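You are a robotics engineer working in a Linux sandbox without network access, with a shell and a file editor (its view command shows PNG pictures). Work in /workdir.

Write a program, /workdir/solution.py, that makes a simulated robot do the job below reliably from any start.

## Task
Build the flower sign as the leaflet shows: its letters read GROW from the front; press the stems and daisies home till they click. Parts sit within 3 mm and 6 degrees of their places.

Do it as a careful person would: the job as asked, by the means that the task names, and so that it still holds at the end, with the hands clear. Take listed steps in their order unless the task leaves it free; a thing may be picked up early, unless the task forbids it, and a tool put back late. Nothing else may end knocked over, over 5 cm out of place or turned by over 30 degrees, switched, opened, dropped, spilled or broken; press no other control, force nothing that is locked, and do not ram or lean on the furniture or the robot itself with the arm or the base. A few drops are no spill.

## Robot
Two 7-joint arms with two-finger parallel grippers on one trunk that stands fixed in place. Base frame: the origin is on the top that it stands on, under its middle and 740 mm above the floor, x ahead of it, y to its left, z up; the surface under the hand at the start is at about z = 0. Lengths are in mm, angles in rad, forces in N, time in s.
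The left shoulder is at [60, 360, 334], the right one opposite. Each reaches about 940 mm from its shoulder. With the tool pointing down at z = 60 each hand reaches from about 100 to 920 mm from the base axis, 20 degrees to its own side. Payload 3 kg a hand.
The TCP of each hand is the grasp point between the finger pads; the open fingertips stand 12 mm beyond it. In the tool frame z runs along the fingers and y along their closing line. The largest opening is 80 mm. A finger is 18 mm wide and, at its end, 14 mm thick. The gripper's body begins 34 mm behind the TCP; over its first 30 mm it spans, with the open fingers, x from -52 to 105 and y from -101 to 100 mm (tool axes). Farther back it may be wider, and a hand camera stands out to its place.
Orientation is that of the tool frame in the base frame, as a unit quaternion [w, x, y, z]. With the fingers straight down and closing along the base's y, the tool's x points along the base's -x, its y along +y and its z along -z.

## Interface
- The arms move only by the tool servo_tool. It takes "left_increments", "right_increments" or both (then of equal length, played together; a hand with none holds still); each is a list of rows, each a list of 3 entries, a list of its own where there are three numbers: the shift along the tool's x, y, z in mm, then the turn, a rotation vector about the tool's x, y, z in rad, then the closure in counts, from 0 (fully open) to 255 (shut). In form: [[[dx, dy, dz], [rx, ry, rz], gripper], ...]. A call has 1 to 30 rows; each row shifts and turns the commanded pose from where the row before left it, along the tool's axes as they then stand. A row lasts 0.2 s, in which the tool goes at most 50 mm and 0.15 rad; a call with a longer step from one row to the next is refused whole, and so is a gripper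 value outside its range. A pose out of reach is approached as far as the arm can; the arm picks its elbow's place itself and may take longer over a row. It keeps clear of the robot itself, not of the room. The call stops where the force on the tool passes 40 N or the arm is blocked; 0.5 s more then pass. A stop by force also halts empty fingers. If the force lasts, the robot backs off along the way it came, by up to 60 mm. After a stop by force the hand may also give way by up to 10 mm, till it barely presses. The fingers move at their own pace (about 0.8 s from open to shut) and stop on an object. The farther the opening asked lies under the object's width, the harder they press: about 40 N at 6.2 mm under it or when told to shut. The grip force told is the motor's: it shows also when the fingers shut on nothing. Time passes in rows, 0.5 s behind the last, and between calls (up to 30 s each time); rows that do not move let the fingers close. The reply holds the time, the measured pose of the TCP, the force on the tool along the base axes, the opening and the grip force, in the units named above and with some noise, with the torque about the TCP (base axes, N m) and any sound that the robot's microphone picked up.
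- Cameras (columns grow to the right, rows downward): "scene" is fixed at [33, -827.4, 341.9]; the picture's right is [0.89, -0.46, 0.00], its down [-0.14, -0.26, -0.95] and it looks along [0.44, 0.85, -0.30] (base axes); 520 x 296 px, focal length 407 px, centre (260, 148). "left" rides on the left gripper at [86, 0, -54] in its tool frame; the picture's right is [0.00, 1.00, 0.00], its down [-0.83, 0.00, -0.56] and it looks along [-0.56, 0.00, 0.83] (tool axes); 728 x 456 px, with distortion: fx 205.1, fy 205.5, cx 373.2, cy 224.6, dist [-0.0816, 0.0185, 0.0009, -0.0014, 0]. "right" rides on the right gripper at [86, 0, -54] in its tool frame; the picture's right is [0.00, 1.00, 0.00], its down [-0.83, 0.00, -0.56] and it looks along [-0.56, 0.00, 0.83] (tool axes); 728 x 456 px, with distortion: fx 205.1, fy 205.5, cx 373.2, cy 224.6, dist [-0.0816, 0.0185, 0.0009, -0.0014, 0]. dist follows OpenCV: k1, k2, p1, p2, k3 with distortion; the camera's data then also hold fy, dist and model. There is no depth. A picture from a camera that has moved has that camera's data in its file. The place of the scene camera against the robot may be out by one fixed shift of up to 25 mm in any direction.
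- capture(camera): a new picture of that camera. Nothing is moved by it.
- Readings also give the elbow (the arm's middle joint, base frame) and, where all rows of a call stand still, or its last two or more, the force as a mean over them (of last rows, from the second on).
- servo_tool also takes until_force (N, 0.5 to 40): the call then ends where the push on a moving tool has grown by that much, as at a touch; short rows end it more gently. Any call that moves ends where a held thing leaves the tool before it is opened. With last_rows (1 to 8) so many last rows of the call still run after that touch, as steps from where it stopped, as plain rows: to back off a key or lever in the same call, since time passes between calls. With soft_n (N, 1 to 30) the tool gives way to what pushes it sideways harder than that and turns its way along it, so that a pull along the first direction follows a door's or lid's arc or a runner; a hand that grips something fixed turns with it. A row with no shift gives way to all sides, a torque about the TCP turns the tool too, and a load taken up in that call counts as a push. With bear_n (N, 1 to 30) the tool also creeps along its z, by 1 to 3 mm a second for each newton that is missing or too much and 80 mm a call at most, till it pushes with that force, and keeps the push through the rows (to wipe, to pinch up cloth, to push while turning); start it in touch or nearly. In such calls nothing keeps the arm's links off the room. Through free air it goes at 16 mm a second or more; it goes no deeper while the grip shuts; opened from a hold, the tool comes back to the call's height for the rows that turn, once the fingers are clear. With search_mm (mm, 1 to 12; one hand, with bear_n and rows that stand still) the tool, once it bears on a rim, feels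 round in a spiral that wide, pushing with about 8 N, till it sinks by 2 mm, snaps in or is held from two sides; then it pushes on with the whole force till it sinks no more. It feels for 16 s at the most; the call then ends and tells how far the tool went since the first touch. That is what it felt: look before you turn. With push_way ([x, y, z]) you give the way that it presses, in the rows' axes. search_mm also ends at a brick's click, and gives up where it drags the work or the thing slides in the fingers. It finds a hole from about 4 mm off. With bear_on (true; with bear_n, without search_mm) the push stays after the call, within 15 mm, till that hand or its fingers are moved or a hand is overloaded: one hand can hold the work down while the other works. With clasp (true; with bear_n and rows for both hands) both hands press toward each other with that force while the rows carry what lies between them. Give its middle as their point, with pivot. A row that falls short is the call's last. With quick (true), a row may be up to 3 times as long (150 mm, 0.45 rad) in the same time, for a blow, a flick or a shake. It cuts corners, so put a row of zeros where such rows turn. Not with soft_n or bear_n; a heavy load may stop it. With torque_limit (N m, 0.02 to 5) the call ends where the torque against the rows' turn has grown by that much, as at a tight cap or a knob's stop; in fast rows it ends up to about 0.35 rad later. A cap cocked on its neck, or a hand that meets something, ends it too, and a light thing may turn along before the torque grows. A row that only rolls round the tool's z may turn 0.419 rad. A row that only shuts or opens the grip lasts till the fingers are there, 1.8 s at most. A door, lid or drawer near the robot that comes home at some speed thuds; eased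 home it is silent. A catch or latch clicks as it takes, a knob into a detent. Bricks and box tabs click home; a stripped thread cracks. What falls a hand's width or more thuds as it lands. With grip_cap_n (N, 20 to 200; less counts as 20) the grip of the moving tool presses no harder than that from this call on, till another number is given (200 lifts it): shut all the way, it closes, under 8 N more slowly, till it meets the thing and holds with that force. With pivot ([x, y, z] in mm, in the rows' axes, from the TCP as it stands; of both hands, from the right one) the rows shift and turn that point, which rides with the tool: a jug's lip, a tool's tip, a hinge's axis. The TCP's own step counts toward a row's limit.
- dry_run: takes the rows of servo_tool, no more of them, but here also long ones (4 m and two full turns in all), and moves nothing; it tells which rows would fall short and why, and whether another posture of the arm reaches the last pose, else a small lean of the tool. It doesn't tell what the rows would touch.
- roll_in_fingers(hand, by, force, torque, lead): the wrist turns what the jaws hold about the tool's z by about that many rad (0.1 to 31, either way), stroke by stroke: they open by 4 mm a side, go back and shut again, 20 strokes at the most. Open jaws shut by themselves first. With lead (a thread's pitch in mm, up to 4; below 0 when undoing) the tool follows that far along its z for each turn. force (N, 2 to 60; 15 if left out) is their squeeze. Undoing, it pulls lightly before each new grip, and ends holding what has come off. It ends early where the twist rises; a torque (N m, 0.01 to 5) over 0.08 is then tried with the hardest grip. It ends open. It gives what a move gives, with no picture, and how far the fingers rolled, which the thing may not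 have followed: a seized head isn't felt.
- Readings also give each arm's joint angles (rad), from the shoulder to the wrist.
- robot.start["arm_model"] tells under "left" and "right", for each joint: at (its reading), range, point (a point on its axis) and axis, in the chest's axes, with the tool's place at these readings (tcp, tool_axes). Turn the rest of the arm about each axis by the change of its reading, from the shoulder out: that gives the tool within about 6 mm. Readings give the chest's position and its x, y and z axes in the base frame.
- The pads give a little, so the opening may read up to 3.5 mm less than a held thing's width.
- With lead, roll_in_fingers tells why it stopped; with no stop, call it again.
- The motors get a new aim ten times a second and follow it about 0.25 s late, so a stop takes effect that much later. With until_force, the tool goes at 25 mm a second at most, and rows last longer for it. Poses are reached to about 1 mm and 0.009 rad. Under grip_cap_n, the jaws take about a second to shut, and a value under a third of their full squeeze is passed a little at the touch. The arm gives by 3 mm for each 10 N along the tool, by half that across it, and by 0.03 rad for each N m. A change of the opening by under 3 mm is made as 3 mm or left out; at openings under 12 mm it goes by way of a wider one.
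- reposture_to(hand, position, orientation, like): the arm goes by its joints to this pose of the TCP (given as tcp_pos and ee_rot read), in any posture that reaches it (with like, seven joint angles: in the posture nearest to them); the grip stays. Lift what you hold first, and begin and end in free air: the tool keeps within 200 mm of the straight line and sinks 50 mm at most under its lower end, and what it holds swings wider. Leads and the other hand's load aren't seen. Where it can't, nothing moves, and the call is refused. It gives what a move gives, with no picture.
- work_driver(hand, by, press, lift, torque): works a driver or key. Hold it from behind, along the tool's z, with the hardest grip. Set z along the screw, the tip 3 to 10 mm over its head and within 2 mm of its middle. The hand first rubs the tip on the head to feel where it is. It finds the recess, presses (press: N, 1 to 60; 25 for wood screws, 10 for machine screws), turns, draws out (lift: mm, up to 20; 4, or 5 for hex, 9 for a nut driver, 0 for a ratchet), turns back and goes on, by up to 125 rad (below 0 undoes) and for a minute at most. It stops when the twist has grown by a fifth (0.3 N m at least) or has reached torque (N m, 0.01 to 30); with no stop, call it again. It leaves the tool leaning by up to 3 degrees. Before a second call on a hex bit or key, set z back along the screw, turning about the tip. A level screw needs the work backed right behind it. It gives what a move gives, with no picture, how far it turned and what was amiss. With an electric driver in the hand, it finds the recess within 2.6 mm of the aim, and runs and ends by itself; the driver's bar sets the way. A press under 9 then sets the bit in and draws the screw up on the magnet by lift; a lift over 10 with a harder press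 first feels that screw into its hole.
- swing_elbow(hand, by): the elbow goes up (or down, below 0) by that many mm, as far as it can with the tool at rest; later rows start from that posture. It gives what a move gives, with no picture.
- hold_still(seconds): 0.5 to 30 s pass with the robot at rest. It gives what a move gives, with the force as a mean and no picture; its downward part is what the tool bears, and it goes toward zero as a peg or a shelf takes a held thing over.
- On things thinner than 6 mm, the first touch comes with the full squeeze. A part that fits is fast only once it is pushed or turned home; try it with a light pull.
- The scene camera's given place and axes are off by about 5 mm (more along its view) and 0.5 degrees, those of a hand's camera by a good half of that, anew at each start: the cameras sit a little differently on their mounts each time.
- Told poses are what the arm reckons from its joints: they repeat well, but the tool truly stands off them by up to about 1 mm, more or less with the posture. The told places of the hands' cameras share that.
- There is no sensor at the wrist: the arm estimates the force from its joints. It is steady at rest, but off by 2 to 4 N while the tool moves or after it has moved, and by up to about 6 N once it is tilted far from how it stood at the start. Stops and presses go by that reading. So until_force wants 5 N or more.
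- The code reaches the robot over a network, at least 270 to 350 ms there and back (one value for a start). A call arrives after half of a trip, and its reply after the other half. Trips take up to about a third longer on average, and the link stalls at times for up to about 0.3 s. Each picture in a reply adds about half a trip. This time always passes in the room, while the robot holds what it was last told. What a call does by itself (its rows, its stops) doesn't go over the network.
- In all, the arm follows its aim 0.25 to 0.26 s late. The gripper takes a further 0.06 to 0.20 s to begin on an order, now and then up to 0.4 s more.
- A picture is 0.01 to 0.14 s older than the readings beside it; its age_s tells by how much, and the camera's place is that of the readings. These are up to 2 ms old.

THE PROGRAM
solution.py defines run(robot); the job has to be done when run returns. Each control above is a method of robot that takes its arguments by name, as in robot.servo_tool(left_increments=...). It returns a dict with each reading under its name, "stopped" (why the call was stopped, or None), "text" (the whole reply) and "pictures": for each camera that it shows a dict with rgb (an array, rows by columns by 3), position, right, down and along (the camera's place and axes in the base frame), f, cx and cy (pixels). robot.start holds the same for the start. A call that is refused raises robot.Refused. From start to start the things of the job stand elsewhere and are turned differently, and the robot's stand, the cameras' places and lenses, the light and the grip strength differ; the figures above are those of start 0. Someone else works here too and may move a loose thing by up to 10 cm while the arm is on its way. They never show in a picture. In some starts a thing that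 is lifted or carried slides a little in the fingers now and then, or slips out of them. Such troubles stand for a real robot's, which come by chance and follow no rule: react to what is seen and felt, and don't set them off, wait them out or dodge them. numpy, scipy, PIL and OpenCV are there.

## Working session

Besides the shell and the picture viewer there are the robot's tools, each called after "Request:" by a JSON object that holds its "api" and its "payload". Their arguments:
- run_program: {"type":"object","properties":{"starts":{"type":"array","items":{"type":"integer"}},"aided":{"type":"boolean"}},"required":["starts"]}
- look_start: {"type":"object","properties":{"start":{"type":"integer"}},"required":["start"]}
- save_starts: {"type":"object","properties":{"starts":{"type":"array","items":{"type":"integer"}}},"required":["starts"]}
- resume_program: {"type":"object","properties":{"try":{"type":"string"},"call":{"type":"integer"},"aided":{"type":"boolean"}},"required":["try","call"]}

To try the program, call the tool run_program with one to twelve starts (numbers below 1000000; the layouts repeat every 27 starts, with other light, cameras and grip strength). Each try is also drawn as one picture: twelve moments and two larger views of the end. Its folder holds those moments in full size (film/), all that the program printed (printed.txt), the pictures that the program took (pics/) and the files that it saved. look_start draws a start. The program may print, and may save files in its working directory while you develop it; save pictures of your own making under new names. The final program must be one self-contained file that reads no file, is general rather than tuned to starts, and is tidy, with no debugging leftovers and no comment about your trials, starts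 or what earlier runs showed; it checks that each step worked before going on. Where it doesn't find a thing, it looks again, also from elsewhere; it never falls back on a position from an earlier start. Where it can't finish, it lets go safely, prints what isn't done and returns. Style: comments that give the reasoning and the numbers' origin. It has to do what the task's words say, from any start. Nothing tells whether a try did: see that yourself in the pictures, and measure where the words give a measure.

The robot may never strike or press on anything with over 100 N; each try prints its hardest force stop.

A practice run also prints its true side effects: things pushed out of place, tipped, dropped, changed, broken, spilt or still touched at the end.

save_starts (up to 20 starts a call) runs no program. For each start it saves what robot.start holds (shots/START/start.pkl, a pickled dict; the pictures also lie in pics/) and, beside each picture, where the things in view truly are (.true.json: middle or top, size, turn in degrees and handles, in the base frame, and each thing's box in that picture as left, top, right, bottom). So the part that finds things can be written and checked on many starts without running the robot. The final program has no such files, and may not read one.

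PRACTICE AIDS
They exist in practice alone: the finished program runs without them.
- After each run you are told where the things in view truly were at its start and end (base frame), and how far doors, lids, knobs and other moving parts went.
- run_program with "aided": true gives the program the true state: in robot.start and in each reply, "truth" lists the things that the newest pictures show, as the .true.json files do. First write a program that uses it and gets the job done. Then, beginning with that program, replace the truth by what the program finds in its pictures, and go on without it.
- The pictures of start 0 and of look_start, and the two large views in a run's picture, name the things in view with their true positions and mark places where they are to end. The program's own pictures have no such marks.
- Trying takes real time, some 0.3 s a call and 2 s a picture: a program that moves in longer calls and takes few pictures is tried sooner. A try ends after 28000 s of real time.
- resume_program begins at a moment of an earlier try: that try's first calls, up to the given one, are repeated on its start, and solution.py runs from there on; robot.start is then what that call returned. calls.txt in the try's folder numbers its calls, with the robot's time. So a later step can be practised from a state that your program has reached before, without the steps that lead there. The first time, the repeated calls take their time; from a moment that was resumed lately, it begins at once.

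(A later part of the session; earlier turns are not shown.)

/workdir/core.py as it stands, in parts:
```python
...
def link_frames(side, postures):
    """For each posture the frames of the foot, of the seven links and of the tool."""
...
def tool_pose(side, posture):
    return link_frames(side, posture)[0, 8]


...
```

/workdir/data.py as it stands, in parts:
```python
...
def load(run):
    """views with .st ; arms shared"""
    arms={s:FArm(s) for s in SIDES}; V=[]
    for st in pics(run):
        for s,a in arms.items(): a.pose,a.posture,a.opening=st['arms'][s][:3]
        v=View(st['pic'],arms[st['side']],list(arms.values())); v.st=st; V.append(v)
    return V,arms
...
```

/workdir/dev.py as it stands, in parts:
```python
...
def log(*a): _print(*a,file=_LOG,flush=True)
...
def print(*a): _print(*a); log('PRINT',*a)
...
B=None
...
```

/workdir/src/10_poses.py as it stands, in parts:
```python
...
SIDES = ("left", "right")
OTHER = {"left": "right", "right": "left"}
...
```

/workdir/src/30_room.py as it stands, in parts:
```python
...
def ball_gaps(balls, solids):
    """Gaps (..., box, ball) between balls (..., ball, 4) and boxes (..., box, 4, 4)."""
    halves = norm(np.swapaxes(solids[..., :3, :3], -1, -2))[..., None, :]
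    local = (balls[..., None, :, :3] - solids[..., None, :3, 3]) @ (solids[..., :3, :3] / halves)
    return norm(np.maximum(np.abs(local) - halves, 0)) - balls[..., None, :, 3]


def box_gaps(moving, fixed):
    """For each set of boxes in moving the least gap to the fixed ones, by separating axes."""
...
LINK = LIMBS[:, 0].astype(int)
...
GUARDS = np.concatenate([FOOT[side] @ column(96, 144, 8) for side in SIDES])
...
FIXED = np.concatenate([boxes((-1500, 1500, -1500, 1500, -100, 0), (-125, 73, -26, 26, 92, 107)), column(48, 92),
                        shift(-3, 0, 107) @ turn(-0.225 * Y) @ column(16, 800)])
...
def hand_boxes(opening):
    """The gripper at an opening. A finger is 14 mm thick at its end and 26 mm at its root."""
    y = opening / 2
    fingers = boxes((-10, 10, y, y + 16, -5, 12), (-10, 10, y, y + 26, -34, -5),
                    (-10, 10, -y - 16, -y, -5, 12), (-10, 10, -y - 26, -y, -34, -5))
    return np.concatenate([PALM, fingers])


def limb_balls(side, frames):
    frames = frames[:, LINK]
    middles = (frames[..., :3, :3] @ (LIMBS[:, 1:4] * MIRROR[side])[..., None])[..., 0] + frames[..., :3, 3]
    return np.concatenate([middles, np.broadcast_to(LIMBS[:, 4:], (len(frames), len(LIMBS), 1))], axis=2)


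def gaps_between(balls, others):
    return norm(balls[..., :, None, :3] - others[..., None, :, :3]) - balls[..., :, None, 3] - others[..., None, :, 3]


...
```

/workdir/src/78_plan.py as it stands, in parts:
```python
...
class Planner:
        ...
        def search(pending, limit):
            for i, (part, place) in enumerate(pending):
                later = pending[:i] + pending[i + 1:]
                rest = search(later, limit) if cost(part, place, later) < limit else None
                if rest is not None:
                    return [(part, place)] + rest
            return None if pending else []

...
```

```bash
cd /workdir; for s in 55 60 27 57 58 61 69 71 72 74 77 78; do echo -n "$s: "; tail -1 runs/024_start$s/log.txt; done; grep -h "REFUSED" runs/024_start*/log.txt | cut -c1-160 | sed 's/#[0-9]*//' | sort | uniq -c; grep -n "REFUSED" -B3 runs/024_start27/log.txt | cut -c1-250 | head -60
```

```text
55: END real 1511 cpu 196 clock 1105 calls 617 pics 74
60: END real 1470 cpu 89 clock 934 calls 543 pics 101
27: END real 1085 cpu 54 clock 745 calls 430 pics 82
57: END real 809 cpu 54 clock 534 calls 269 pics 49
58: END real 971 cpu 53 clock 677 calls 399 pics 77
61: END real 1175 cpu 92 clock 830 calls 455 pics 88
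69: END real 1408 cpu 117 clock 940 calls 497 pics 86
71: END real 1374 cpu 128 clock 928 calls 526 pics 106
72: END real 1512 cpu 106 clock 1026 calls 569 pics 111
74: END real 1563 cpu 111 clock 1055 calls 581 pics 102
77: END real 730 cpu 139 clock 461 calls 248 pics 51
78: END real 1354 cpu 84 clock 873 calls 508 pics 99
    130    reposture_to {'hand': 'left'} REFUSED it found no way there; nothing moved
     49    reposture_to {'hand': 'right'} REFUSED it found no way there; nothing moved
250-   seat R m 0.48 n 146 [0.2 0.2 0.4 0.2 0.2 0.1] True
251-   seat O m 0.35 n 175 [-0.7 -0.3  0.7  0.1 -0.9 -0.1] True
252-   seat W m 0.19 n 163 [ 0.4 -0.   0.6 -0.1 -0.2  0.4] True
253:  #186 reposture_to {'hand': 'right'} REFUSED it found no way there; nothing moved
254-  #187 341.9 repos {'hand': 'right'} [222.5  88.7 231.1] F [-0.9  3.  -0.2] w 27.9 0.1 q [-0.03  0.12  1.23  2.26 -0.01  1.06 -0.37] dq 0.04 
255:  #188 reposture_to {'hand': 'right'} REFUSED it found no way there; nothing moved
256-  #189 344.4 repos {'hand': 'right'} [167.6 111.8 280.4] F [-0.6  0.7  0.3] w 27.9 0.1 q [ 0.22 -0.09  1.08  2.23  0.17  1.13  0.37] dq 0.01 
257:  #190 reposture_to {'hand': 'right'} REFUSED it found no way there; nothing moved
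258-  #191 346.4 repos {'hand': 'right'} [131.3 122.3 313.6] F [1.1 1.4 1.5] w 27.9 0.0 q [ 0.35 -0.2   1.    2.21  0.27  1.15  0.74] dq 0.01 
259:  #192 reposture_to {'hand': 'right'} REFUSED it found no way there; nothing moved
--
482-=== TAKE white daisy r0 cost 1.1  real 872
483-  #346 615.8 repos {'hand': 'left'} [204.8 -66.6 816.5] F [ 0.6 -1.3 -1.8] w 44.0 0.1 q [ 1.2  -0.28  0.03  1.25  0.02  1.6  -0.01] dq 0.05 
484-  #347 617.7 repos {'hand': 'left'} [ 162.8   58.2 1025. ] F [ 1.4 -1.3 -1.9] w 44.0 0.0 q [ 1.15 -0.24  0.04  0.68  0.05  1.61 -0.01] dq 0.09 
485:  #348 reposture_to {'hand': 'right'} REFUSED it found no way there; nothing moved
--
503-  #366 646.6 servo {'right_increments': 4} [ 317.9 -391.2   61.1] F [-0.9  2.9  1.1] w 45.0 36.6 q [-0.65  0.31  0.72  2.67  2.42 -0.3  -0.51]  
504-=== PUT white daisy seat
505-  #367 648.3 repos {'hand': 'right'} [ 337.5 -412.2   74.5] F [-2.7  2.   1.6] w 45.0 35.7 q [-0.67  0.28  0.7   2.64  2.4  -0.33 -0.51] dq 0.02 
506:  #368 reposture_to {'hand': 'right'} REFUSED it found no way there; nothing moved
507-  #369 651.0 repos {'hand': 'right'} [ 379.  -236.1  220.9] F [-0.1  2.6  2.4] w 45.0 35.7 q [-0.29 -0.45  1.07  2.76  2.54 -0.2  -0.4 ] dq 0.01 
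508:  #370 reposture_to {'hand': 'right'} REFUSED it found no way there; nothing moved
509-  #371 653.0 repos {'hand': 'right'} [ 343.  -163.8  267.3] F [0.6 3.8 2. ] w 45.0 36.1 q [-0.1  -0.81  1.27  2.81  2.61 -0.13 -0.34] dq 0.01 
510:  #372 reposture_to {'hand': 'right'} REFUSED it found no way there; nothing moved
511-  #373 654.7 repos {'hand': 'right'} [ 321.  -136.3  285.8] F [0.1 2.9 0.9] w 45.0 35.5 q [-0.01 -0.99  1.36  2.84  2.65 -0.1  -0.33] dq 0.02 
512:  #374 reposture_to {'hand': 'right'} REFUSED it found no way there; nothing moved
```

```bash
cd /workdir; sed -n 250,275p runs/024_start27/log.txt | cut -c1-250; echo ......; sed -n 503,530p runs/024_start27/log.txt | cut -c1-250; cat rp.py
```

```text
   seat R m 0.48 n 146 [0.2 0.2 0.4 0.2 0.2 0.1] True
   seat O m 0.35 n 175 [-0.7 -0.3  0.7  0.1 -0.9 -0.1] True
   seat W m 0.19 n 163 [ 0.4 -0.   0.6 -0.1 -0.2  0.4] True
  #186 reposture_to {'hand': 'right'} REFUSED it found no way there; nothing moved
  #187 341.9 repos {'hand': 'right'} [222.5  88.7 231.1] F [-0.9  3.  -0.2] w 27.9 0.1 q [-0.03  0.12  1.23  2.26 -0.01  1.06 -0.37] dq 0.04 
  #188 reposture_to {'hand': 'right'} REFUSED it found no way there; nothing moved
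  #189 344.4 repos {'hand': 'right'} [167.6 111.8 280.4] F [-0.6  0.7  0.3] w 27.9 0.1 q [ 0.22 -0.09  1.08  2.23  0.17  1.13  0.37] dq 0.01 
  #190 reposture_to {'hand': 'right'} REFUSED it found no way there; nothing moved
  #191 346.4 repos {'hand': 'right'} [131.3 122.3 313.6] F [1.1 1.4 1.5] w 27.9 0.0 q [ 0.35 -0.2   1.    2.21  0.27  1.15  0.74] dq 0.01 
  #192 reposture_to {'hand': 'right'} REFUSED it found no way there; nothing moved
  #193 dry r {'right hand would fall short': 'row 2, 3, 4 (row 2: the arm would meet the other arm; short by 7.0 mm and 0.052 rad; another posture of the arm reaches the last pose)'}
PRINT Setback: the right arm's move was refused: it found no way there; nothing moved
REVIEW 4
  #194 351.8 repos {'hand': 'right'} [300.8  57.3 199.2] F [-0.8  1.2  2.3] w 27.9 0.1 q [-0.43  0.52  1.44  2.32 -0.37  0.93 -1.87] dq 0.02 
  #196 view037 right
   refit plinth m 0.46 n 152 moved [-0.1  0.3  0. ] err [1.3 0.9 0. ] tilt 0.0/0 dyaw -0.2
   seat G m 0.47 n 167 [-0.6 -0.7  0.9 -0.6 -1.2 -0.4] True
   seat R m 0.49 n 146 [ 0.2  0.   0.5  0.1  0.2 -0. ] True
   seat O m 0.35 n 175 [-0.5 -0.2  0.8  0.2 -1.   0.1] True
   seat W m 0.18 n 161 [ 0.5 -0.1  0.7 -0.2 -0.1  0.2] True
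  #197 355.6 repos {'hand': 'right'} [385.9  41.7 318.2] F [-1.6  2.3  1.5] w 27.9 0.1 q [-0.42  0.12  1.43  2.06 -0.37  1.27 -1.86] dq 0.01 
  #198 361.4 repos {'hand': 'right'} [144.1  72.  220.4] F [-1.   3.3  3. ] w 27.9 0.0 q [ 1.29 -0.15  0.09  2.56  0.01  0.73  1.63] dq 0.01 
  #200 view038 right
   refit plinth m 0.55 n 145 moved [-0.7 -0.2  0. ] err [0.5 0.7 0. ] tilt 0.0/0 dyaw -0.2
   seat W m 0.34 n 158 [ 0.6 -0.2  0.6  0.7 -0.2 -0.3] True
ORDER ['long stem', 'short stem'] 1s
......
  #366 646.6 servo {'right_increments': 4} [ 317.9 -391.2   61.1] F [-0.9  2.9  1.1] w 45.0 36.6 q [-0.65  0.31  0.72  2.67  2.42 -0.3  -0.51]  
=== PUT white daisy seat
  #367 648.3 repos {'hand': 'right'} [ 337.5 -412.2   74.5] F [-2.7  2.   1.6] w 45.0 35.7 q [-0.67  0.28  0.7   2.64  2.4  -0.33 -0.51] dq 0.02 
  #368 reposture_to {'hand': 'right'} REFUSED it found no way there; nothing moved
  #369 651.0 repos {'hand': 'right'} [ 379.  -236.1  220.9] F [-0.1  2.6  2.4] w 45.0 35.7 q [-0.29 -0.45  1.07  2.76  2.54 -0.2  -0.4 ] dq 0.01 
  #370 reposture_to {'hand': 'right'} REFUSED it found no way there; nothing moved
  #371 653.0 repos {'hand': 'right'} [ 343.  -163.8  267.3] F [0.6 3.8 2. ] w 45.0 36.1 q [-0.1  -0.81  1.27  2.81  2.61 -0.13 -0.34] dq 0.01 
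  #372 reposture_to {'hand': 'right'} REFUSED it found no way there; nothing moved
  #373 654.7 repos {'hand': 'right'} [ 321.  -136.3  285.8] F [0.1 2.9 0.9] w 45.0 35.5 q [-0.01 -0.99  1.36  2.84  2.65 -0.1  -0.33] dq 0.02 
  #374 reposture_to {'hand': 'right'} REFUSED it found no way there; nothing moved
  #375 dry r {'right hand would fall short': "row 2, 3 (row 2: the arm would meet the robot's body; short by 3.0 mm and 0.017 rad; no clear posture reaches the last pose from here; it does with the tool turned by [-0.105, 0.192, -0.14] rad about the 
PRINT Setback: the right arm's move was refused: it found no way there; nothing moved
=== PUT white daisy seat
  #376 657.5 repos {'hand': 'left'} [ 300.3  149.9 1024.9] F [ 1.8 -2.2  0.2] w 44.0 0.0 q [ 0.72 -0.25 -0.01  0.69  0.01  1.6  -0.  ] dq 0.01 
  #377 660.4 repos {'hand': 'right'} [201.2 176.4 389.5] F [-0.7  1.5  2.5] w 45.0 35.4 q [ 0.61 -0.32  0.73  2.41  1.31  0.35  0.06] dq 0.01 
  #378 663.3 repos {'hand': 'right'} [212.7 225.6 197. ] F [-2.2  2.   3.2] w 45.0 36.0 q [ 1.18  0.34  0.14  1.99 -0.06  0.83  0.48] dq 0.02 
  #380 view071 right
   hold white daisy True m [0.25 0.39 0.39 0.12 0.38 0.39] foot moved [ 0.2 -0.   0. ] pitch 0.8 err [-0.5 -1.3  1.2] tilt 0.7/0
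   refit plinth m 0.49 n 167 moved [-0.1  0.3 -0. ] err [ 0.4 -0.1  0. ] tilt 0.0/0 dyaw -0.2
   here plinth [-0.03 -0.02 -0.11 -0.   -0.01 -0.01]
  #381 dry r {'every row is in reach': ''}
  #382 667.9 servo {'right_increments': 3, 'until_force': 12} [212.8 226.7 170.3] F [-1.3  2.9  2.9] w 45.0 36.0 q [ 1.18  0.38  0.14  2.   -0.08  0.76  0.49]  
  #384 view072 right
   hold white daisy True m [0.38 0.38 0.37 0.36 0.38 0.36] foot moved [ 0.  -0.  -0.1] pitch 0.2 err [-1.1 -1.3  0.4] tilt 0.2/1
   refit plinth m 0.49 n 112 moved [ 0.1 -0.2 -0. ] err [ 0.5 -0.3  0. ] tilt 0.0/0 dyaw -0.2
   here plinth [-0.   -0.01 -0.12 -0.01 -0.01  0.  ]
  #385 671.2 servo {'right_increments': 1, 'until_force': 12} [213.2 226.  164.7] F [-1.2  2.6  1.7] w 45.0 35.7 q [ 1.18  0.39  0.14  2.01 -0.08  0.74  0.49]  
  #386 672.9 servo {'right_increments': 4, 'until_force': 13} [212.8 226.8 152.7] F [-1.7 -1.9  7.1] w 45.0 36.3 q [ 1.19  0.41  0.13  2.01 -0.1   0.72  0.51]  {'heard': 'snap'}
"""offline replay of dev runs"""
import pickle,glob,time,sys,os
exec(''.join(open(f).read() for f in sorted(glob.glob('/workdir/src/[0-9]*.py'))))
np.set_printoptions(precision=2,suppress=True,linewidth=200)
class FakeRobot:
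    class Refused(Exception): pass
def builder(run):
    r=FakeRobot(); r.start=pickle.load(open(f'/workdir/runs/{run}/start.pkl','rb')); b=Builder(r); b.run=run; b.planner.unseen=[]; return b
def restore(b,n,poses=True):
    st=pickle.load(open(f'/workdir/runs/{b.run}/view%03d.pkl'%n,'rb')); T={t.name:t for t in b.kit.things}
    for s,a in b.arms.items():
        for k,v in st['arms'][s].items(): setattr(a,k,v)
        a.part=a.part and T[a.part]
    if poses:
        for t in b.kit.things: t.pose=st['poses'][t.name]
        for p in b.kit.parts: p.fitted=p.name in st['fitted']
    v=View(st['pic'],b.arms[st['side']],b.sight.arms); v.st=st; v.n=n; return v
def nviews(run): return len(glob.glob(f'/workdir/runs/{run}/view*.pkl'))
def thing(b,name): return [t for t in b.kit.things if t.name.startswith(name)][0]
def desc(t): return '%s%s%.0f%s %.1f'%(t.side[0],'w' if t.grasp.width>50 else '',np.degrees(np.arcsin(t.grasp.pose[2,0])),'@' if abs(t.grasp.pose[0,3])>9 else '',t.cost)
def sheet(ims,cols,name):
    h=max(i.shape[0] for i in ims); w=max(i.shape[1] for i in ims)
    ims=[cv2.copyMakeBorder(i,0,h-i.shape[0],0,w-i.shape[1],0) for i in ims]; ims+=[np.zeros_like(ims[0])]*(-len(ims)%cols)
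    cv2.imwrite('/workdir/v/'+name+'.png',np.vstack([np.hstack(ims[i:i+cols]) for i in range(0,len(ims),cols)]))
def draw(view,L=(),crop=None,zoom=1):
    im=view.rgb[:,:,::-1].astype(np.uint8); x0,y0,x1,y1=crop or (0,0,728,456)
    im=cv2.resize(im[y0:y1,x0:x1],None,fx=zoom,fy=zoom,interpolation=cv2.INTER_CUBIC)
    for px,col in L:
        for u in px: cv2.circle(im,(int(((u[0]-x0+.5)*zoom-.5)*8),int(((u[1]-y0+.5)*zoom-.5)*8)),5,col,-1,cv2.LINE_AA,3)
    return im
def around(view,pt,half):
    c=view.pixels(np.array(pt)[None])[0]; x=int(np.clip(c[0]-half,0,728-2*half)); y=int(np.clip(c[1]-half,0,456-2*half)); return x,y,x+2*half,y+2*half
def overlay(v,shape,pose,solids,half=60,zoom=4,reach=3,crop=None):
    l=lines_of(shape,pose,v,solids); L=[]
    if len(l.points):
        px=v.pixels(apply(pose,l.points)); m,pl=find_edges(l,pose,reach); q=px+m[:,None]*l.across
        L=[(px,(0,255,0)),(q[pl>.25],(0,0,255)),(q[pl<=.25],(255,255,0))]
    return draw(v,L,crop or around(v,apply(pose,shape.middle),half),zoom)
```

```bash
cd /workdir; grep -n "TAKE white daisy" runs/024_start55/log.txt | head -3; n=$(grep -n "TAKE .* daisy" runs/024_start55/log.txt | head -1 | cut -d: -f1); sed -n "$n,\$p" runs/024_start55/log.txt | sed "s/reposture_to {'hand': '\(.\)[a-z]*'} REFUSED.*/REF \1/; s/{'hand': '\(.\)[a-z]*'}/\1/; s/ F \[[^]]*\] w [0-9.]* [0-9.]*//" | awk '/REF /{printf "%s ", "REF"; next}{print}' | cut -c1-220 | head -90
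```

```text
=== TAKE purple daisy l-15 cost 4.0  real 1050
  #400 712.4 repos l [ 316.6 -143.   282.9] q [ 1.97  0.07 -0.87  2.18  0.05  0.8  -2.11] dq 0.03 
REF   #402 714.4 repos l [ 246.1 -226.   194.9] q [ 1.68  0.34 -0.43  2.07  0.29  0.64 -1.76] dq 0.07 
REF   #404 716.1 repos l [ 204.6 -250.8  130.6] q [ 1.61  0.48 -0.28  2.01  0.45  0.56 -1.62] dq 0.01 
REF   #406 717.7 repos l [ 183.5 -257.5   96. ] q [ 1.54  0.55 -0.17  1.99  0.51  0.52 -1.53] dq 0.03 
REF   #408 dry l {'left hand would fall short': "row 3 (row 3: the arm would meet the robot's body; short by 8.0 mm and 0.035 rad; no clear posture reaches the last pose from here; it does with the tool turned by [-0.262
PRINT Setback: the left arm's move was refused: it found no way there; nothing moved
ORDER ['purple daisy', 'white daisy'] 5s
=== TAKE purple daisy r-15 cost 4.3  real 1067
  #409 727.2 repos l [ 183.3 -257.8  255.5] q [ 1.66  0.28 -0.33  1.96  0.34  0.82 -1.37] dq 0.02 
  #410 729.4 repos l [ 160.4 -262.   696.5] q [ 1.6   0.01 -0.23  1.33  0.17  1.21 -0.68] dq 0.08 
  #411 732.2 repos l [ 111.9   44.7 1024.1] q [ 1.47 -0.26 -0.03  0.72 -0.04  1.59  0.01] dq 0.06 
  #412 737.3 repos r [ 560.  -385.6  846.5] q [ 0.54 -0.54 -0.32  1.84 -1.37  0.72 -0.35] dq 0.01 
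  #413 740.3 repos r [ 344.2 -246.2  280.3] q [ 0.61 -0.81 -0.67  2.94 -2.71 -0.14 -0.79] dq 0.08 
REF   #415 742.8 repos r [ 242.7 -202.8  143.6] q [ 1.02 -0.23 -0.77  2.9  -2.59 -0.26 -0.83] dq 0.02 
REF   #417 744.8 repos r [ 192.6 -222.4   94.6] q [ 1.11  0.05 -0.69  2.88 -2.57 -0.32 -0.8 ] dq 0.14 
REF   #419 746.5 repos r [ 171.6 -240.1   75.2] q [ 1.28  0.21 -0.78  2.86 -2.54 -0.35 -0.81] dq 0.01 
REF   #421 dry r {'right hand would fall short': "row 2 (row 2: the arm would meet the robot's body; short by 5.0 mm and 0.035 rad; no clear posture reaches the last pose from here; it does with the tool turned by [-0.26
PRINT Setback: the right arm's move was refused: it found no way there; nothing moved
ORDER ['purple daisy', 'white daisy'] 8s
=== TAKE purple daisy l-15 cost 5.2  real 1106
  #422 762.2 repos r [ 259.3 -146.2  372.4] q [ 0.78 -1.11 -0.22  2.93 -2.78 -0.24 -1.83] dq 0.03 
  #423 765.1 repos r [ 422.2 -200.   940.6] q [ 0.76 -0.68 -0.11  1.82 -1.36  0.67 -0.93] dq 0.02 
  #424 768.1 repos r [ 290.  -138.3 1024.5] q [ 0.83 -0.25 -0.02  0.7  -0.04  1.6   0.01] dq 0.06 
  #425 771.9 repos l [ 228.5 -239.   319.1] q [ 0.9   0.19  0.47  1.91 -0.34  0.96 -0.49] dq 0.01 
REF   #427 773.8 repos l [ 204.6 -266.2  185.6] q [ 0.9   0.44  0.47  1.97 -0.35  0.65 -0.48] dq 0.01 
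REF   #429 775.5 repos l [ 185.  -268.8  122.6] q [ 0.9   0.56  0.47  1.99 -0.35  0.49 -0.48] dq 0.01 
REF REF   #432 dry l {'left hand would fall short': "row 3 (row 3: the arm would meet the robot's body; short by 7.0 mm and 0.017 rad; no clear posture reaches the last pose from here; it does with the tool turned by [0.
PRINT Setback: the left arm's move was refused: it found no way there; nothing moved
ORDER ['purple daisy', 'white daisy'] 8s
=== TAKE purple daisy l-15 cost 5.1  real 1143
REF   #434 790.1 repos l [ 175.3 -266.4   92.2] q [ 0.92  0.64  0.46  1.95 -0.2   0.54 -1.  ] dq 0.02 
REF REF REF   #438 dry l {'left hand would fall short': "row 1 (row 1: the arm would meet the robot's body; short by 7.0 mm and 0.087 rad; no clear posture reaches the last pose from here; it does with the tool turned by
PRINT Setback: the left arm's move was refused: it found no way there; nothing moved
ORDER ['purple daisy', 'white daisy'] 8s
=== TAKE purple daisy l-15 cost 5.4  real 1167
  #439 804.2 repos l [ 175.9 -266.1  162.6] q [ 0.86  0.5   0.53  1.96 -0.14  0.66 -1.02] dq 0.00 
REF   #441 806.2 repos l [ 170.3 -257.    91.1] q [ 0.68  0.73  0.71  1.94 -0.52  0.63 -0.76] dq 0.01 
REF REF REF   #445 dry l {'every row is in reach': ''}
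  #446 809.0 servo {'left_increments': 1} [ 168.  -256.    78.4] q [ 0.68  0.75  0.7   1.95 -0.53  0.59 -0.75]  
REF   #448 dry l {'every row is in reach': ''}
  #449 812.5 servo {'left_increments': 1} [ 165.2 -256.6   69.5] q [ 1.76  0.65 -0.38  1.93  0.72  0.62 -1.54]  
REF   #451 814.6 repos l [ 169.4 -229.7   23.4] q [ 1.48  0.68 -0.11  1.94  0.35  0.6  -1.3 ] dq 0.44 {'stopped': 'stopped (left hand): the force on the tool passed its limit at 46 N (the readings are from after the stop
PRINT Setback: the left arm was stopped on its way: stopped (left hand): the force on the tool passed its limit at 46 N (the readings are from after the stop); the commanded pose is now the measured one
ORDER ['purple daisy', 'white daisy'] 5s
=== TAKE purple daisy r-15 cost 5.4  real 1194
REF REF REF REF   #456 dry l {'left hand would fall short': "row 4, 5 (row 4: the arm would meet the robot's body; short by 15.0 mm and 0.017 rad; no clear posture reaches the last pose from here; it does with the tool t
  #457 826.1 repos r [ 519.5 -360.6  565.9] q [ 0.01 -0.3  -0.01  1.81  0.    1.59  0.  ] dq 0.01 
REF REF   #460 828.3 repos l [ 169.  -230.5   41.7] q [ 1.49  0.64 -0.12  1.95  0.34  0.63 -1.29] dq 0.00 
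REF REF   #463 dry l {'every row is in reach': ''}
  #464 831.0 servo {'left_increments': 1} [ 169.1 -231.2   50.1] q [ 1.43  0.62 -0.06  1.96  0.27  0.64 -1.25]  
REF   #466 dry l {'every row is in reach': ''}
  #467 832.9 servo {'left_increments': 1} [ 169.5 -230.9   59.1] q [ 1.38  0.6  -0.01  1.97  0.22  0.63 -1.21]  
REF REF REF   #471 dry l {'every row is in reach': ''}
  #472 836.1 servo {'left_increments': 1} [ 170.2 -231.2   67.5] q [ 1.3   0.58  0.07  1.97  0.14  0.65 -1.15]  
REF   #474 dry l {'every row is in reach': ''}
  #475 838.1 servo {'left_increments': 1} [ 170.  -229.9   74.6] q [ 1.26  0.56  0.11  1.98  0.09  0.64 -1.11]  
REF REF   #478 dry l {'every row is in reach': ''}
  #479 840.8 servo {'left_increments': 1} [ 170.4 -229.    82.1] q [ 1.16  0.56  0.21  1.98  0.01  0.67 -1.06]  
REF   #481 dry l {'every row is in reach': ''}
  #482 842.7 servo {'left_increments': 1} [ 168.7 -229.5   93.6] q [ 1.12  0.54  0.25  1.99 -0.02  0.69 -1.04]  
REF REF REF REF   #487 dry l {'every row is in reach': ''}
  #488 846.3 servo {'left_increments': 2} [ 170.3 -233.7  118.4] q [ 0.99  0.52  0.39  1.97 -0.11  0.74 -0.98]  
REF   #490 dry l {'every row is in reach': ''}
  #491 848.4 servo {'left_increments': 2} [ 169.6 -237.8  142.9] q [ 0.89  0.51  0.5   1.96 -0.16  0.79 -0.95]  
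REF REF   #494 dry l {'every row is in reach': ''}
  #495 850.6 servo {'left_increments': 1} [ 168.8 -237.9  163.2] q [ 0.85  0.48  0.55  1.94 -0.17  0.85 -0.95]  
REF   #497 dry l {'every row is in reach': ''}
  #498 852.8 servo {'left_increments': 2} [ 162.3 -244.9  197.7] q [ 0.82  0.44  0.6   1.92 -0.11  0.89 -0.99]  
REF REF   #501 854.9 repos l [ 158.7 -242.5  213.4] q [ 0.98  0.38  0.42  1.91  0.01  0.94 -1.07] dq 0.00 
REF   #503 dry l {'left hand would fall short': 'row 2 (row 2: the arm would meet the other arm; short by 12.0 mm and 0.017 rad; no clear posture reaches the last pose from here; it does with the tool turned by [0.192, 0
PRINT Setback: the left arm's move was refused: it found no way there; nothing moved
ORDER ['purple daisy', 'white daisy'] 5s
=== TAKE purple daisy r-15 cost 5.4  real 1236
  #504 866.4 repos l [132.4 -85.  817.2] q [ 1.36 -0.27  0.04  1.25  0.02  1.6  -0.01] dq 0.05 
  #505 868.4 repos l [ 111.    46.4 1026.3] q [ 1.43 -0.23 -0.01  0.66 -0.02  1.62  0.  ] dq 0.04 
  #506 872.4 repos r [430.7  52.1 447. ] q [ 0.12 -0.41  0.64  2.37  1.37  0.56  0.33] dq 0.01 
REF   #508 874.8 repos r [343.1  -8.6 298.5] q [ 0.16 -0.47  0.98  2.64  2.05  0.05  0.5 ] dq 0.01 
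REF   #510 876.8 repos r [ 288.9 -101.   231.9] q [ 0.21 -0.5   1.16  2.81  2.3  -0.2   0.69] dq 0.11 
REF   #512 878.5 repos r [ 261.  -158.   210.3] q [ 0.22 -0.52  1.22  2.87  2.52 -0.33  0.67] dq 0.01 
REF   #514 dry r {'every row is in reach': ''}
  #515 881.9 servo {'right_increments': 4} [ 227.5 -217.6  194.9] q [ 0.43 -0.32  1.22  2.98  2.38 -0.56  1.12]  
REF   #517 883.9 repos r [ 205.3 -257.3  115.3] q [ 0.2   0.03  1.02  2.92  2.46 -0.45  1.11] dq 0.11 
REF   #519 885.7 repos r [ 183.7 -266.9   84. ] q [ 0.01  0.21  1.02  2.9   2.48 -0.4   1.13] dq 0.02 
REF REF   #522 dry r {'right hand would fall short': "row 2 (row 2: the arm would meet the robot's body; short by 6.0 mm and 0.052 rad; no clear posture reaches the last pose from here; it does with the tool turned by [-
PRINT Setback: the right arm's move was refused: it found no way there; nothing moved
ORDER ['purple daisy', 'white daisy'] 5s
=== TAKE purple daisy r-15 cost 5.7  real 1271
  #523 897.1 repos r [ 209.4 -266.    92.2] q [-0.03  0.17  1.    2.87  2.47 -0.42  1.12] dq 0.03 
REF   #525 899.4 repos r [ 222.7 -184.1  151.3] q [ 0.2  -0.26  1.23  2.88  2.54 -0.35  1.18] dq 0.01 
```

```bash
cd /workdir; cat > t37.py <<'E'
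from rp import *
import re
def events(run):
    st=pickle.load(open(f'runs/{run}/start.pkl','rb')); q={s:np.array(st[s+'_joint angles']) for s in SIDES}; w={s:80 for s in SIDES}
    for line in open(f'runs/{run}/log.txt'):
        m=re.match(r"\s+#(\d+) [\d.]+ (repos|servo) \{(.*?)\} .* w ([\d.]+) .* q \[(.*?)\]",line)
        if m:
            s='left' if 'left' in m[3] else 'right'; q[s]=np.array(m[5].split(),float); w[s]=float(m[4])
            yield int(m[1]),s,'blocked' if 'blocked' in line else 'ok',dict(q),dict(w),line
        m=re.match(r"\s+#(\d+) dry (.) (.*fall short.*)",line)
        if m: yield int(m[1]),{'l':'left','r':'right'}[m[2]],'dry',dict(q),dict(w),m[3]
def pairs(s,q,w):
    fr=link_frames(s,q[s]); B=limb_balls(s,fr)[0]; H=fr[0,8]@hand_boxes(w[s])
    fo=link_frames(OTHER[s],q[OTHER[s]]); Bo=limb_balls(OTHER[s],fo)[0]; Ho=fo[0,8]@hand_boxes(w[OTHER[s]])
    out=[]
    def add(n,g,ra,rb):
        i,j=np.unravel_index(np.argmin(g),g.shape); out.append((g[i,j],f'{n} {ra[i]}-{rb[j]}'))
    N=np.array([f'L{l}.{i}' for i,l in enumerate(LINK)]); hn=[f'h{i}' for i in range(9)]
    add('self',gaps_between(B[LINK<=2],B[LINK>=5]),N[LINK<=2],N[LINK>=5])
    add('other',gaps_between(B[LINK>=2],Bo),N[LINK>=2],N)
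    add('ownhand',ball_gaps(B[LINK<=5],H),hn,N[LINK<=5])
    add('hand-other',ball_gaps(Bo,H),hn,N)
    add('limb-ohand',ball_gaps(B[LINK>=2],Ho),hn,N[LINK>=2])
    add('limb-mast',ball_gaps(B[LINK>=2],FIXED[1:]),range(20),N[LINK>=2])
    add('limb-guard',ball_gaps(B[LINK>=4],GUARDS),range(20),N[LINK>=4])
    g=box_gaps(H[:,None],GUARDS); out.append((g.min(),f'hand-guard h{g.argmin()}'))
    g=box_gaps(H[:,None],FIXED[1:]); out.append((g.min(),f'hand-mast h{g.argmin()}'))
    return ', '.join('%s %.0f'%(n,g) for g,n in sorted(out)[:3])
if __name__=='__main__':
  for run in sorted(glob.glob('runs/024*')):
    run=run[5:]
    for n,s,kind,q,w,txt in events(run):
        if kind!='ok':
            m=re.search(r"meet ([^;]*); short by ([\d.]+)",txt)
            print(run[9:],n,s[0],kind,m and m.groups(),q[s],tool_pose(s,q[s])[:3,3].round(),pairs(s,q,w))
E
OMP_NUM_THREADS=1 python3 t37.py | cut -c1-260
```

```text
27 193 r dry ('the other arm', '7.0') [ 0.35 -0.2   1.    2.21  0.27  1.15  0.74] [134. 124. 317.] hand-other h0-L2.9 23, hand-guard h0 40, hand-mast h0 40
27 375 r dry ("the robot's body", '3.0') [-0.01 -0.99  1.36  2.84  2.65 -0.1  -0.33] [ 321. -136.  285.] self L2.9-L6.29 25, hand-guard h0 40, hand-mast h0 40
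55 408 l dry ("the robot's body", '8.0') [ 1.54  0.55 -0.17  1.99  0.51  0.52 -1.53] [ 178. -259.   97.] hand-guard h2 16, other L5.22-L2.9 16, hand-mast h0 40
55 421 r dry ("the robot's body", '5.0') [ 1.28  0.21 -0.78  2.86 -2.54 -0.35 -0.81] [ 173. -240.   75.] hand-guard h2 22, hand-mast h0 40, ownhand h1-L5.21 42
55 432 l dry ("the robot's body", '7.0') [ 0.9   0.56  0.47  1.99 -0.35  0.49 -0.48] [ 184. -271.  125.] hand-guard h0 24, hand-mast h0 40, ownhand h1-L5.21 45
55 438 l dry ("the robot's body", '7.0') [ 0.92  0.64  0.46  1.95 -0.2   0.54 -1.  ] [ 171. -264.   88.] hand-guard h2 6, hand-mast h0 40, ownhand h1-L5.21 42
55 456 l dry ("the robot's body", '15.0') [ 1.48  0.68 -0.11  1.94  0.35  0.6  -1.3 ] [ 171. -230.   26.] hand-guard h2 26, hand-mast h0 40, ownhand h1-L5.21 42
55 503 l dry ('the other arm', '12.0') [ 0.98  0.38  0.42  1.91  0.01  0.94 -1.07] [ 160. -242.  212.] hand-other h2-L2.9 20, other L7.31-L2.9 30, hand-guard h0 40
55 522 r dry ("the robot's body", '6.0') [ 0.01  0.21  1.02  2.9   2.48 -0.4   1.13] [ 182. -268.   83.] hand-guard h2 10, hand-mast h0 40, self L2.9-L6.29 43
55 531 r dry ("the robot's body", '8.0') [ 0.37 -0.56  1.4   2.9   2.58 -0.29  1.24] [ 201. -131.  192.] self L2.9-L6.29 11, hand-guard h0 40, hand-mast h0 40
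55 543 l blocked None [ 1.93  0.53 -0.63  1.87  0.7   0.95 -1.93] [ 158. -263.  174.] hand-guard h5 24, other L5.22-L2.9 27, hand-mast h0 40
55 553 l dry ("the robot's body", '10.0') [ 1.4   0.6   0.    2.01  0.36  0.4  -1.07] [ 167. -258.   65.] hand-guard h2 8, hand-mast h0 40, ownhand h1-L5.21 42
55 572 l dry ("the robot's body", '8.0') [-2.49 -0.78 -2.43  1.96 -0.6   0.55 -0.67] [ 173. -254.   69.] hand-guard h2 16, hand-mast h0 40, ownhand h1-L5.21 42
55 592 r dry ("the robot's body", '3.0') [ 0.73  0.2  -0.37  2.84 -2.7  -0.37 -0.21] [ 176. -263.   77.] hand-guard h2 12, hand-mast h0 40, ownhand h0-L0.0 51
55 600 r dry ("the robot's body", '2.0') [ 1.46  0.33 -0.89  2.85 -2.52 -0.38 -0.93] [ 165. -258.   65.] hand-guard h2 9, hand-mast h0 40, ownhand h1-L5.21 42
55 611 r dry ("the robot's body", '4.0') [-1.22 -0.33  1.74  2.89 -2.33 -0.42 -0.99] [ 189. -236.   85.] self L2.9-L5.26 27, hand-guard h2 35, hand-mast h0 40
69 68 l dry ("the robot's body", '12.0') [ 1.03 -0.65 -1.19  2.81  2.73 -0.48 -0.64] [292. 351. 171.] self L1.3-L6.30 27, hand-guard h0 40, hand-mast h0 40
69 306 r blocked None [ 1.76  0.41 -0.27  2.13  1.11  0.19 -1.2 ] [158. 266. 166.] hand-guard h5 18, other L5.22-L2.9 23, hand-mast h0 40
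```

```bash
cd /workdir; head -50 t_guard.py; echo ....; head -40 t_guard5.py; python3 -c "
import pickle
g=pickle.load(open('guard.pkl','rb')); print(type(g),len(g)); print(g[0] if isinstance(g,list) else list(g)[:5])"; ls runs
```

```text
from core import *
import pickle,glob,re,collections
np.set_printoptions(precision=0,suppress=True,linewidth=200)
D=[d for f in sorted(glob.glob('runs/021_*/probe.pkl')) for d in pickle.load(open(f,'rb'))]
R=[]
for d in D:
    m=re.search(r'\(row (\d+): ([^;]*); short by ([\d.]+)',d['msg']); r=int(m.group(1)); why=m.group(2)
    q=d['q'][None]; qs=[]
    for p in d['poses'][:r]:
        q=follow(d['side'],q,p[None])[0]; qs.append(q[0])
    if r<3: continue
    step=apart(d['poses'][r-2],d['poses'][r-1])[0]; f=np.clip(1-float(m.group(3))/step,-.3,1)
    R.append(dict(side=d['side'],q=qs[-2]+f*(qs[-1]-qs[-2]),oq=d['oq'],op=d['op'],own=d['own'],why='body' if 'body' in why else 'other' if 'other' in why else 'free',r=r,qs=np.array(qs[:-1])))
pickle.dump(R,open('guard.pkl','wb'))
hn=['palm1','palm2','box','cam','stalk','f','f','f','f']
S=collections.defaultdict(list)
for e in R:
    if e['why']=='free': continue
    fr=link_frames(e['side'],e['q']); B=limb_balls(fr)[0]; H=fr[0,8]@hand_boxes(e['op'])
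    O=B if e['own'] else limb_balls(link_frames(OTHER[e['side']],e['oq']))[0]
    idx=np.nonzero(LINK<=2)[0]; j5=np.nonzero(LINK>=5)[0]
    g=np.vstack([ball_gaps(O[idx],H),gaps_between(B[j5],O[idx])]); names=hn+[f'L{LINK[j]}' for j in j5]
    i,j=np.unravel_index(np.argmin(g),g.shape); S[e['why'],e['own'],names[i],f'L{LINK[j]}#{j}'].append(g.min())
for k in sorted(S): print(k,len(S[k]),np.percentile(S[k],[0,25,50,75,100]))
....
import core
from core import *
import pickle,collections
np.set_printoptions(precision=0,suppress=True,linewidth=200)
R=pickle.load(open('guard.pkl','rb')); pole=FIXED[-4:]
def col(radius,height,n):
    side=radius*np.tan(np.pi/2/n); return np.concatenate([turn(i*np.pi/n*Z)@boxes((-radius,radius,-side,side,0,height)) for i in range(n)])
K=np.concatenate([FOOT[s]@col(96,144,8) for s in SIDES]+[pole])
L0=LIMBS.copy()
def lb(side,q):
    LIMBS[:]=L0
    if side==name:
        for l,c in [(5,2),(1,2),(2,3),(3,2),(4,3),(6,3),(7,2)]: LIMBS[LINK==l,c]*=-1
    return limb_balls(link_frames(side,q))[0]
for name in SIDES:
    S=collections.defaultdict(list)
    for e in R:
        if e['why']=='free': continue
        fr=link_frames(e['side'],e['q']); B=lb(e['side'],e['q']); H=fr[0,8]@hand_boxes(e['op']); O=lb(OTHER[e['side']],e['oq'])
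        c={'cyl':box_gaps(H[None],K)[0]+.01,'ballK':ball_gaps(B[LINK>=5],K).min(),'self':gaps_between(B[LINK<=2],B[LINK>=5]).min(),'selfhand':ball_gaps(B[LINK<=5],H).min(),
           'other':gaps_between(O,B[LINK>=2]).min(),'otherhand':ball_gaps(O,H).min()}
        k=min(c,key=c.get); S[k].append(c[k])
    print(name)
    for k in sorted(S): print('  ',k,len(S[k]),np.percentile(S[k],[0,10,25,50,75,90,100]))
<class 'list'> 585
{'side': 'left', 'q': array([ 0.24754442,  1.02570362,  1.31515094,  1.78804176, -0.95673318,
        0.8935591 , -3.43179563]), 'oq': array([ 0.721, -0.239, -0.019,  0.679, -0.033,  1.613,  0.012]), 'op': 58.0, 'own': False, 'why': 'other', 'r': 21, 'qs': array([[-0.28659108,  0.84683885,  1.69465111,  2.02363375, -0.80097694,
         1.00502176, -3.31692449],
       [-0.22995487,  0.86616199,  1.63158405,  1.99886996, -0.81915058,
         0.98686209, -3.3569094 ],
       [-0.17389371,  0.89022596,  1.57193594,  1.96983544, -0.8379516 ,
         0.9725501 , -3.39743237],
       [-0.11913522,  0.91853006,  1.51635273,  1.93659431, -0.85680834,
         0.96185654, -3.43892757],
       [-0.06608218,  0.95045487,  1.46517098,  1.89919143, -0.87511447,
         0.95449213, -3.48183098],
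       [-0.01484268,  0.98537956,  1.41847778,  1.85763159, -0.89231837,
         0.95016651, -3.52652904],
       [ 0.03470437,  1.0227538 ,  1.37619258,  1.81186127, -0.9079712 ,
         0.94862743, -3.57333714],
       [ 0.08284409,  1.06212909,  1.33814079,  1.76175143, -0.92173855,
         0.94968114, -3.62250263],
       [ 0.09390028,  1.05854859,  1.33716167,  1.76709932, -0.92467497,
         0.94387646, -3.60642694],
       [ 0.1054048 ,  1.05505731,  1.33602285,  1.77187115, -0.92760287,
         0.93827726, -3.59041826],
       [ 0.11735229,  1.05165979,  1.33472365,  1.77606971, -0.93052076,
         0.93288637, -3.57448135],
       [ 0.12973722,  1.04836088,  1.33326357,  1.77969745, -0.93342718,
         0.92770682, -3.55862128],
       [ 0.14255396,  1.04516576,  1.33164236,  1.78275652, -0.9363207 ,
         0.92274179, -3.54284349],
       [ 0.1557967 ,  1.0420799 ,  1.32985999,  1.78524881, -0.93919994,
         0.91799456, -3.52715369],
       [ 0.16945949,  1.03910904,  1.32791672,  1.78717592, -0.94206353,
         0.9134685 , -3.51155793],
       [ 0.18353621,  1.03625919,  1.32581306,  1.78853921, -0.94491019,
         0.90916707, -3.49606252],
       [ 0.19802053,  1.03353658,  1.3235498 ,  1.78933984, -0.94773861,
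         0.90509378, -3.48067406],
       [ 0.21290597,  1.03094765,  1.32112806,  1.7895787 , -0.95054756,
         0.90125215, -3.46539942],
       [ 0.22818586,  1.02849904,  1.31854923,  1.78925648, -0.95333582,
         0.89764571, -3.45024569],
       [ 0.24385336,  1.02619754,  1.31581506,  1.78837368, -0.95610221,
         0.89427798, -3.43522024]])}
002_start1
004_start0
005_start0
006_start0
007_start0
008_start0
009_start18
010_start0
011_start10
011_start2
011_start5
012_start0
013_start0
014_start0
015_start0
016_start0
017_start0
018_start2
018_start5
019_start27
019_start28
019_start29
019_start30
019_start31
019_start32
020_start34
020_start35
020_start39
020_start42
020_start44
020_start46
020_start48
020_start49
020_start50
020_start51
020_start52
020_start53
021_start27
021_start28
021_start29
021_start30
022_start27
022_start29
023_start55
023_start60
024_start27
024_start55
024_start57
024_start58
024_start60
024_start61
024_start69
024_start71
024_start72
024_start74
024_start77
024_start78
```

```bash
cd /workdir; cat > t38.py <<'E'
from t37 import *
rows=[]
for run in sorted(glob.glob('runs/024*')+glob.glob('runs/022*')):
    run=run[5:]
    for n,s,kind,q,w,txt in events(run):
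        if kind=='ok':
            p=pairs(s,q,w); g=float(p.split(',')[0].split()[-1])
            if g<20: rows.append((' '.join(p.split(',')[0].split()[:2]),'repos' in txt[:25],g,run[9:],n))
import collections
S=collections.defaultdict(list)
for k,rep,g,run,n in rows: S[k,rep].append((g,run,n))
for k in sorted(S): print(k,len(S[k]),sorted(S[k])[:4])
E
OMP_NUM_THREADS=1 python3 t38.py | cut -c1-260
```

```text
('hand-guard h0', False) 17 [(-0.0, '57', 127), (11.0, '57', 134), (11.0, '61', 135), (11.0, '61', 138)]
('hand-guard h0', True) 4 [(8.0, '55', 585), (9.0, '57', 123), (14.0, '74', 96), (19.0, '61', 128)]
('hand-guard h1', False) 20 [(2.0, '57', 130), (2.0, '57', 133), (10.0, '74', 112), (12.0, '71', 220)]
('hand-guard h1', True) 2 [(7.0, '55', 601), (11.0, '55', 587)]
('hand-guard h2', False) 3 [(4.0, '55', 449), (8.0, '55', 551), (11.0, '55', 446)]
('hand-guard h2', True) 10 [(6.0, '55', 434), (9.0, '55', 598), (10.0, '55', 441), (10.0, '55', 519)]
('hand-guard h3', False) 5 [(7.0, '69', 325), (14.0, '74', 143), (14.0, '74', 146), (14.0, '74', 149)]
('hand-guard h3', True) 1 [(18.0, '74', 139)]
('hand-guard h5', True) 1 [(18.0, '69', 304)]
('hand-guard h7', False) 7 [(4.0, '69', 315), (5.0, '69', 319), (5.0, '69', 322), (8.0, '69', 326)]
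('hand-guard h7', True) 3 [(10.0, '69', 314), (14.0, '78', 303), (15.0, '78', 291)]
('hand-mast h0', False) 15 [(5.0, '69', 380), (6.0, '71', 411), (7.0, '71', 414), (7.0, '71', 417)]
('hand-mast h0', True) 1 [(19.0, '69', 375)]
('hand-mast h1', False) 11 [(1.0, '58', 372), (4.0, '58', 378), (6.0, '58', 375), (9.0, '60', 462)]
('hand-mast h3', False) 10 [(2.0, '74', 501), (2.0, '74', 504), (3.0, '60', 402), (5.0, '60', 403)]
('hand-mast h5', False) 2 [(16.0, '61', 354), (18.0, '61', 358)]
('hand-other h0-L1.4', True) 1 [(14.0, '60', 350)]
('hand-other h1-L1.3', True) 2 [(13.0, '27', 107), (17.0, '27', 103)]
('limb-ohand h1-L2.9', False) 1 [(11.0, '58', 326)]
('limb-ohand h1-L2.9', True) 3 [(13.0, '58', 323), (15.0, '58', 321), (19.0, '58', 319)]
('limb-ohand h3-L2.8', True) 2 [(16.0, '74', 574), (17.0, '74', 572)]
('limb-ohand h3-L2.9', False) 1 [(12.0, '74', 579)]
('limb-ohand h3-L2.9', True) 1 [(14.0, '74', 576)]
('other L5.22-L2.9', False) 5 [(13.0, '55', 472), (14.0, '55', 464), (14.0, '55', 467), (15.0, '55', 475)]
('other L5.22-L2.9', True) 1 [(13.0, '55', 460)]
('other L5.22-L3.15', False) 1 [(18.0, '69', 241)]
('ownhand h0-L2.9', True) 1 [(14.0, '74', 222)]
('ownhand h3-L1.3', True) 1 [(17.0, '60', 353)]
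('ownhand h3-L2.9', True) 1 [(12.0, '69', 313)]
('ownhand h3-L5.24', True) 1 [(17.0, '72', 209)]
('self L1.3-L5.27', False) 1 [(17.0, '78', 368)]
('self L1.3-L5.27', True) 1 [(16.0, '78', 365)]
('self L1.3-L6.29', True) 2 [(8.0, '55', 141), (10.0, '74', 73)]
('self L1.3-L6.30', True) 1 [(9.0, '72', 105)]
('self L2.9-L6.29', False) 1 [(16.0, '55', 515)]
('self L2.9-L6.29', True) 2 [(11.0, '55', 529), (17.0, '55', 527)]
('self L2.9-L6.30', True) 2 [(8.0, '74', 134), (19.0, '74', 426)]
```

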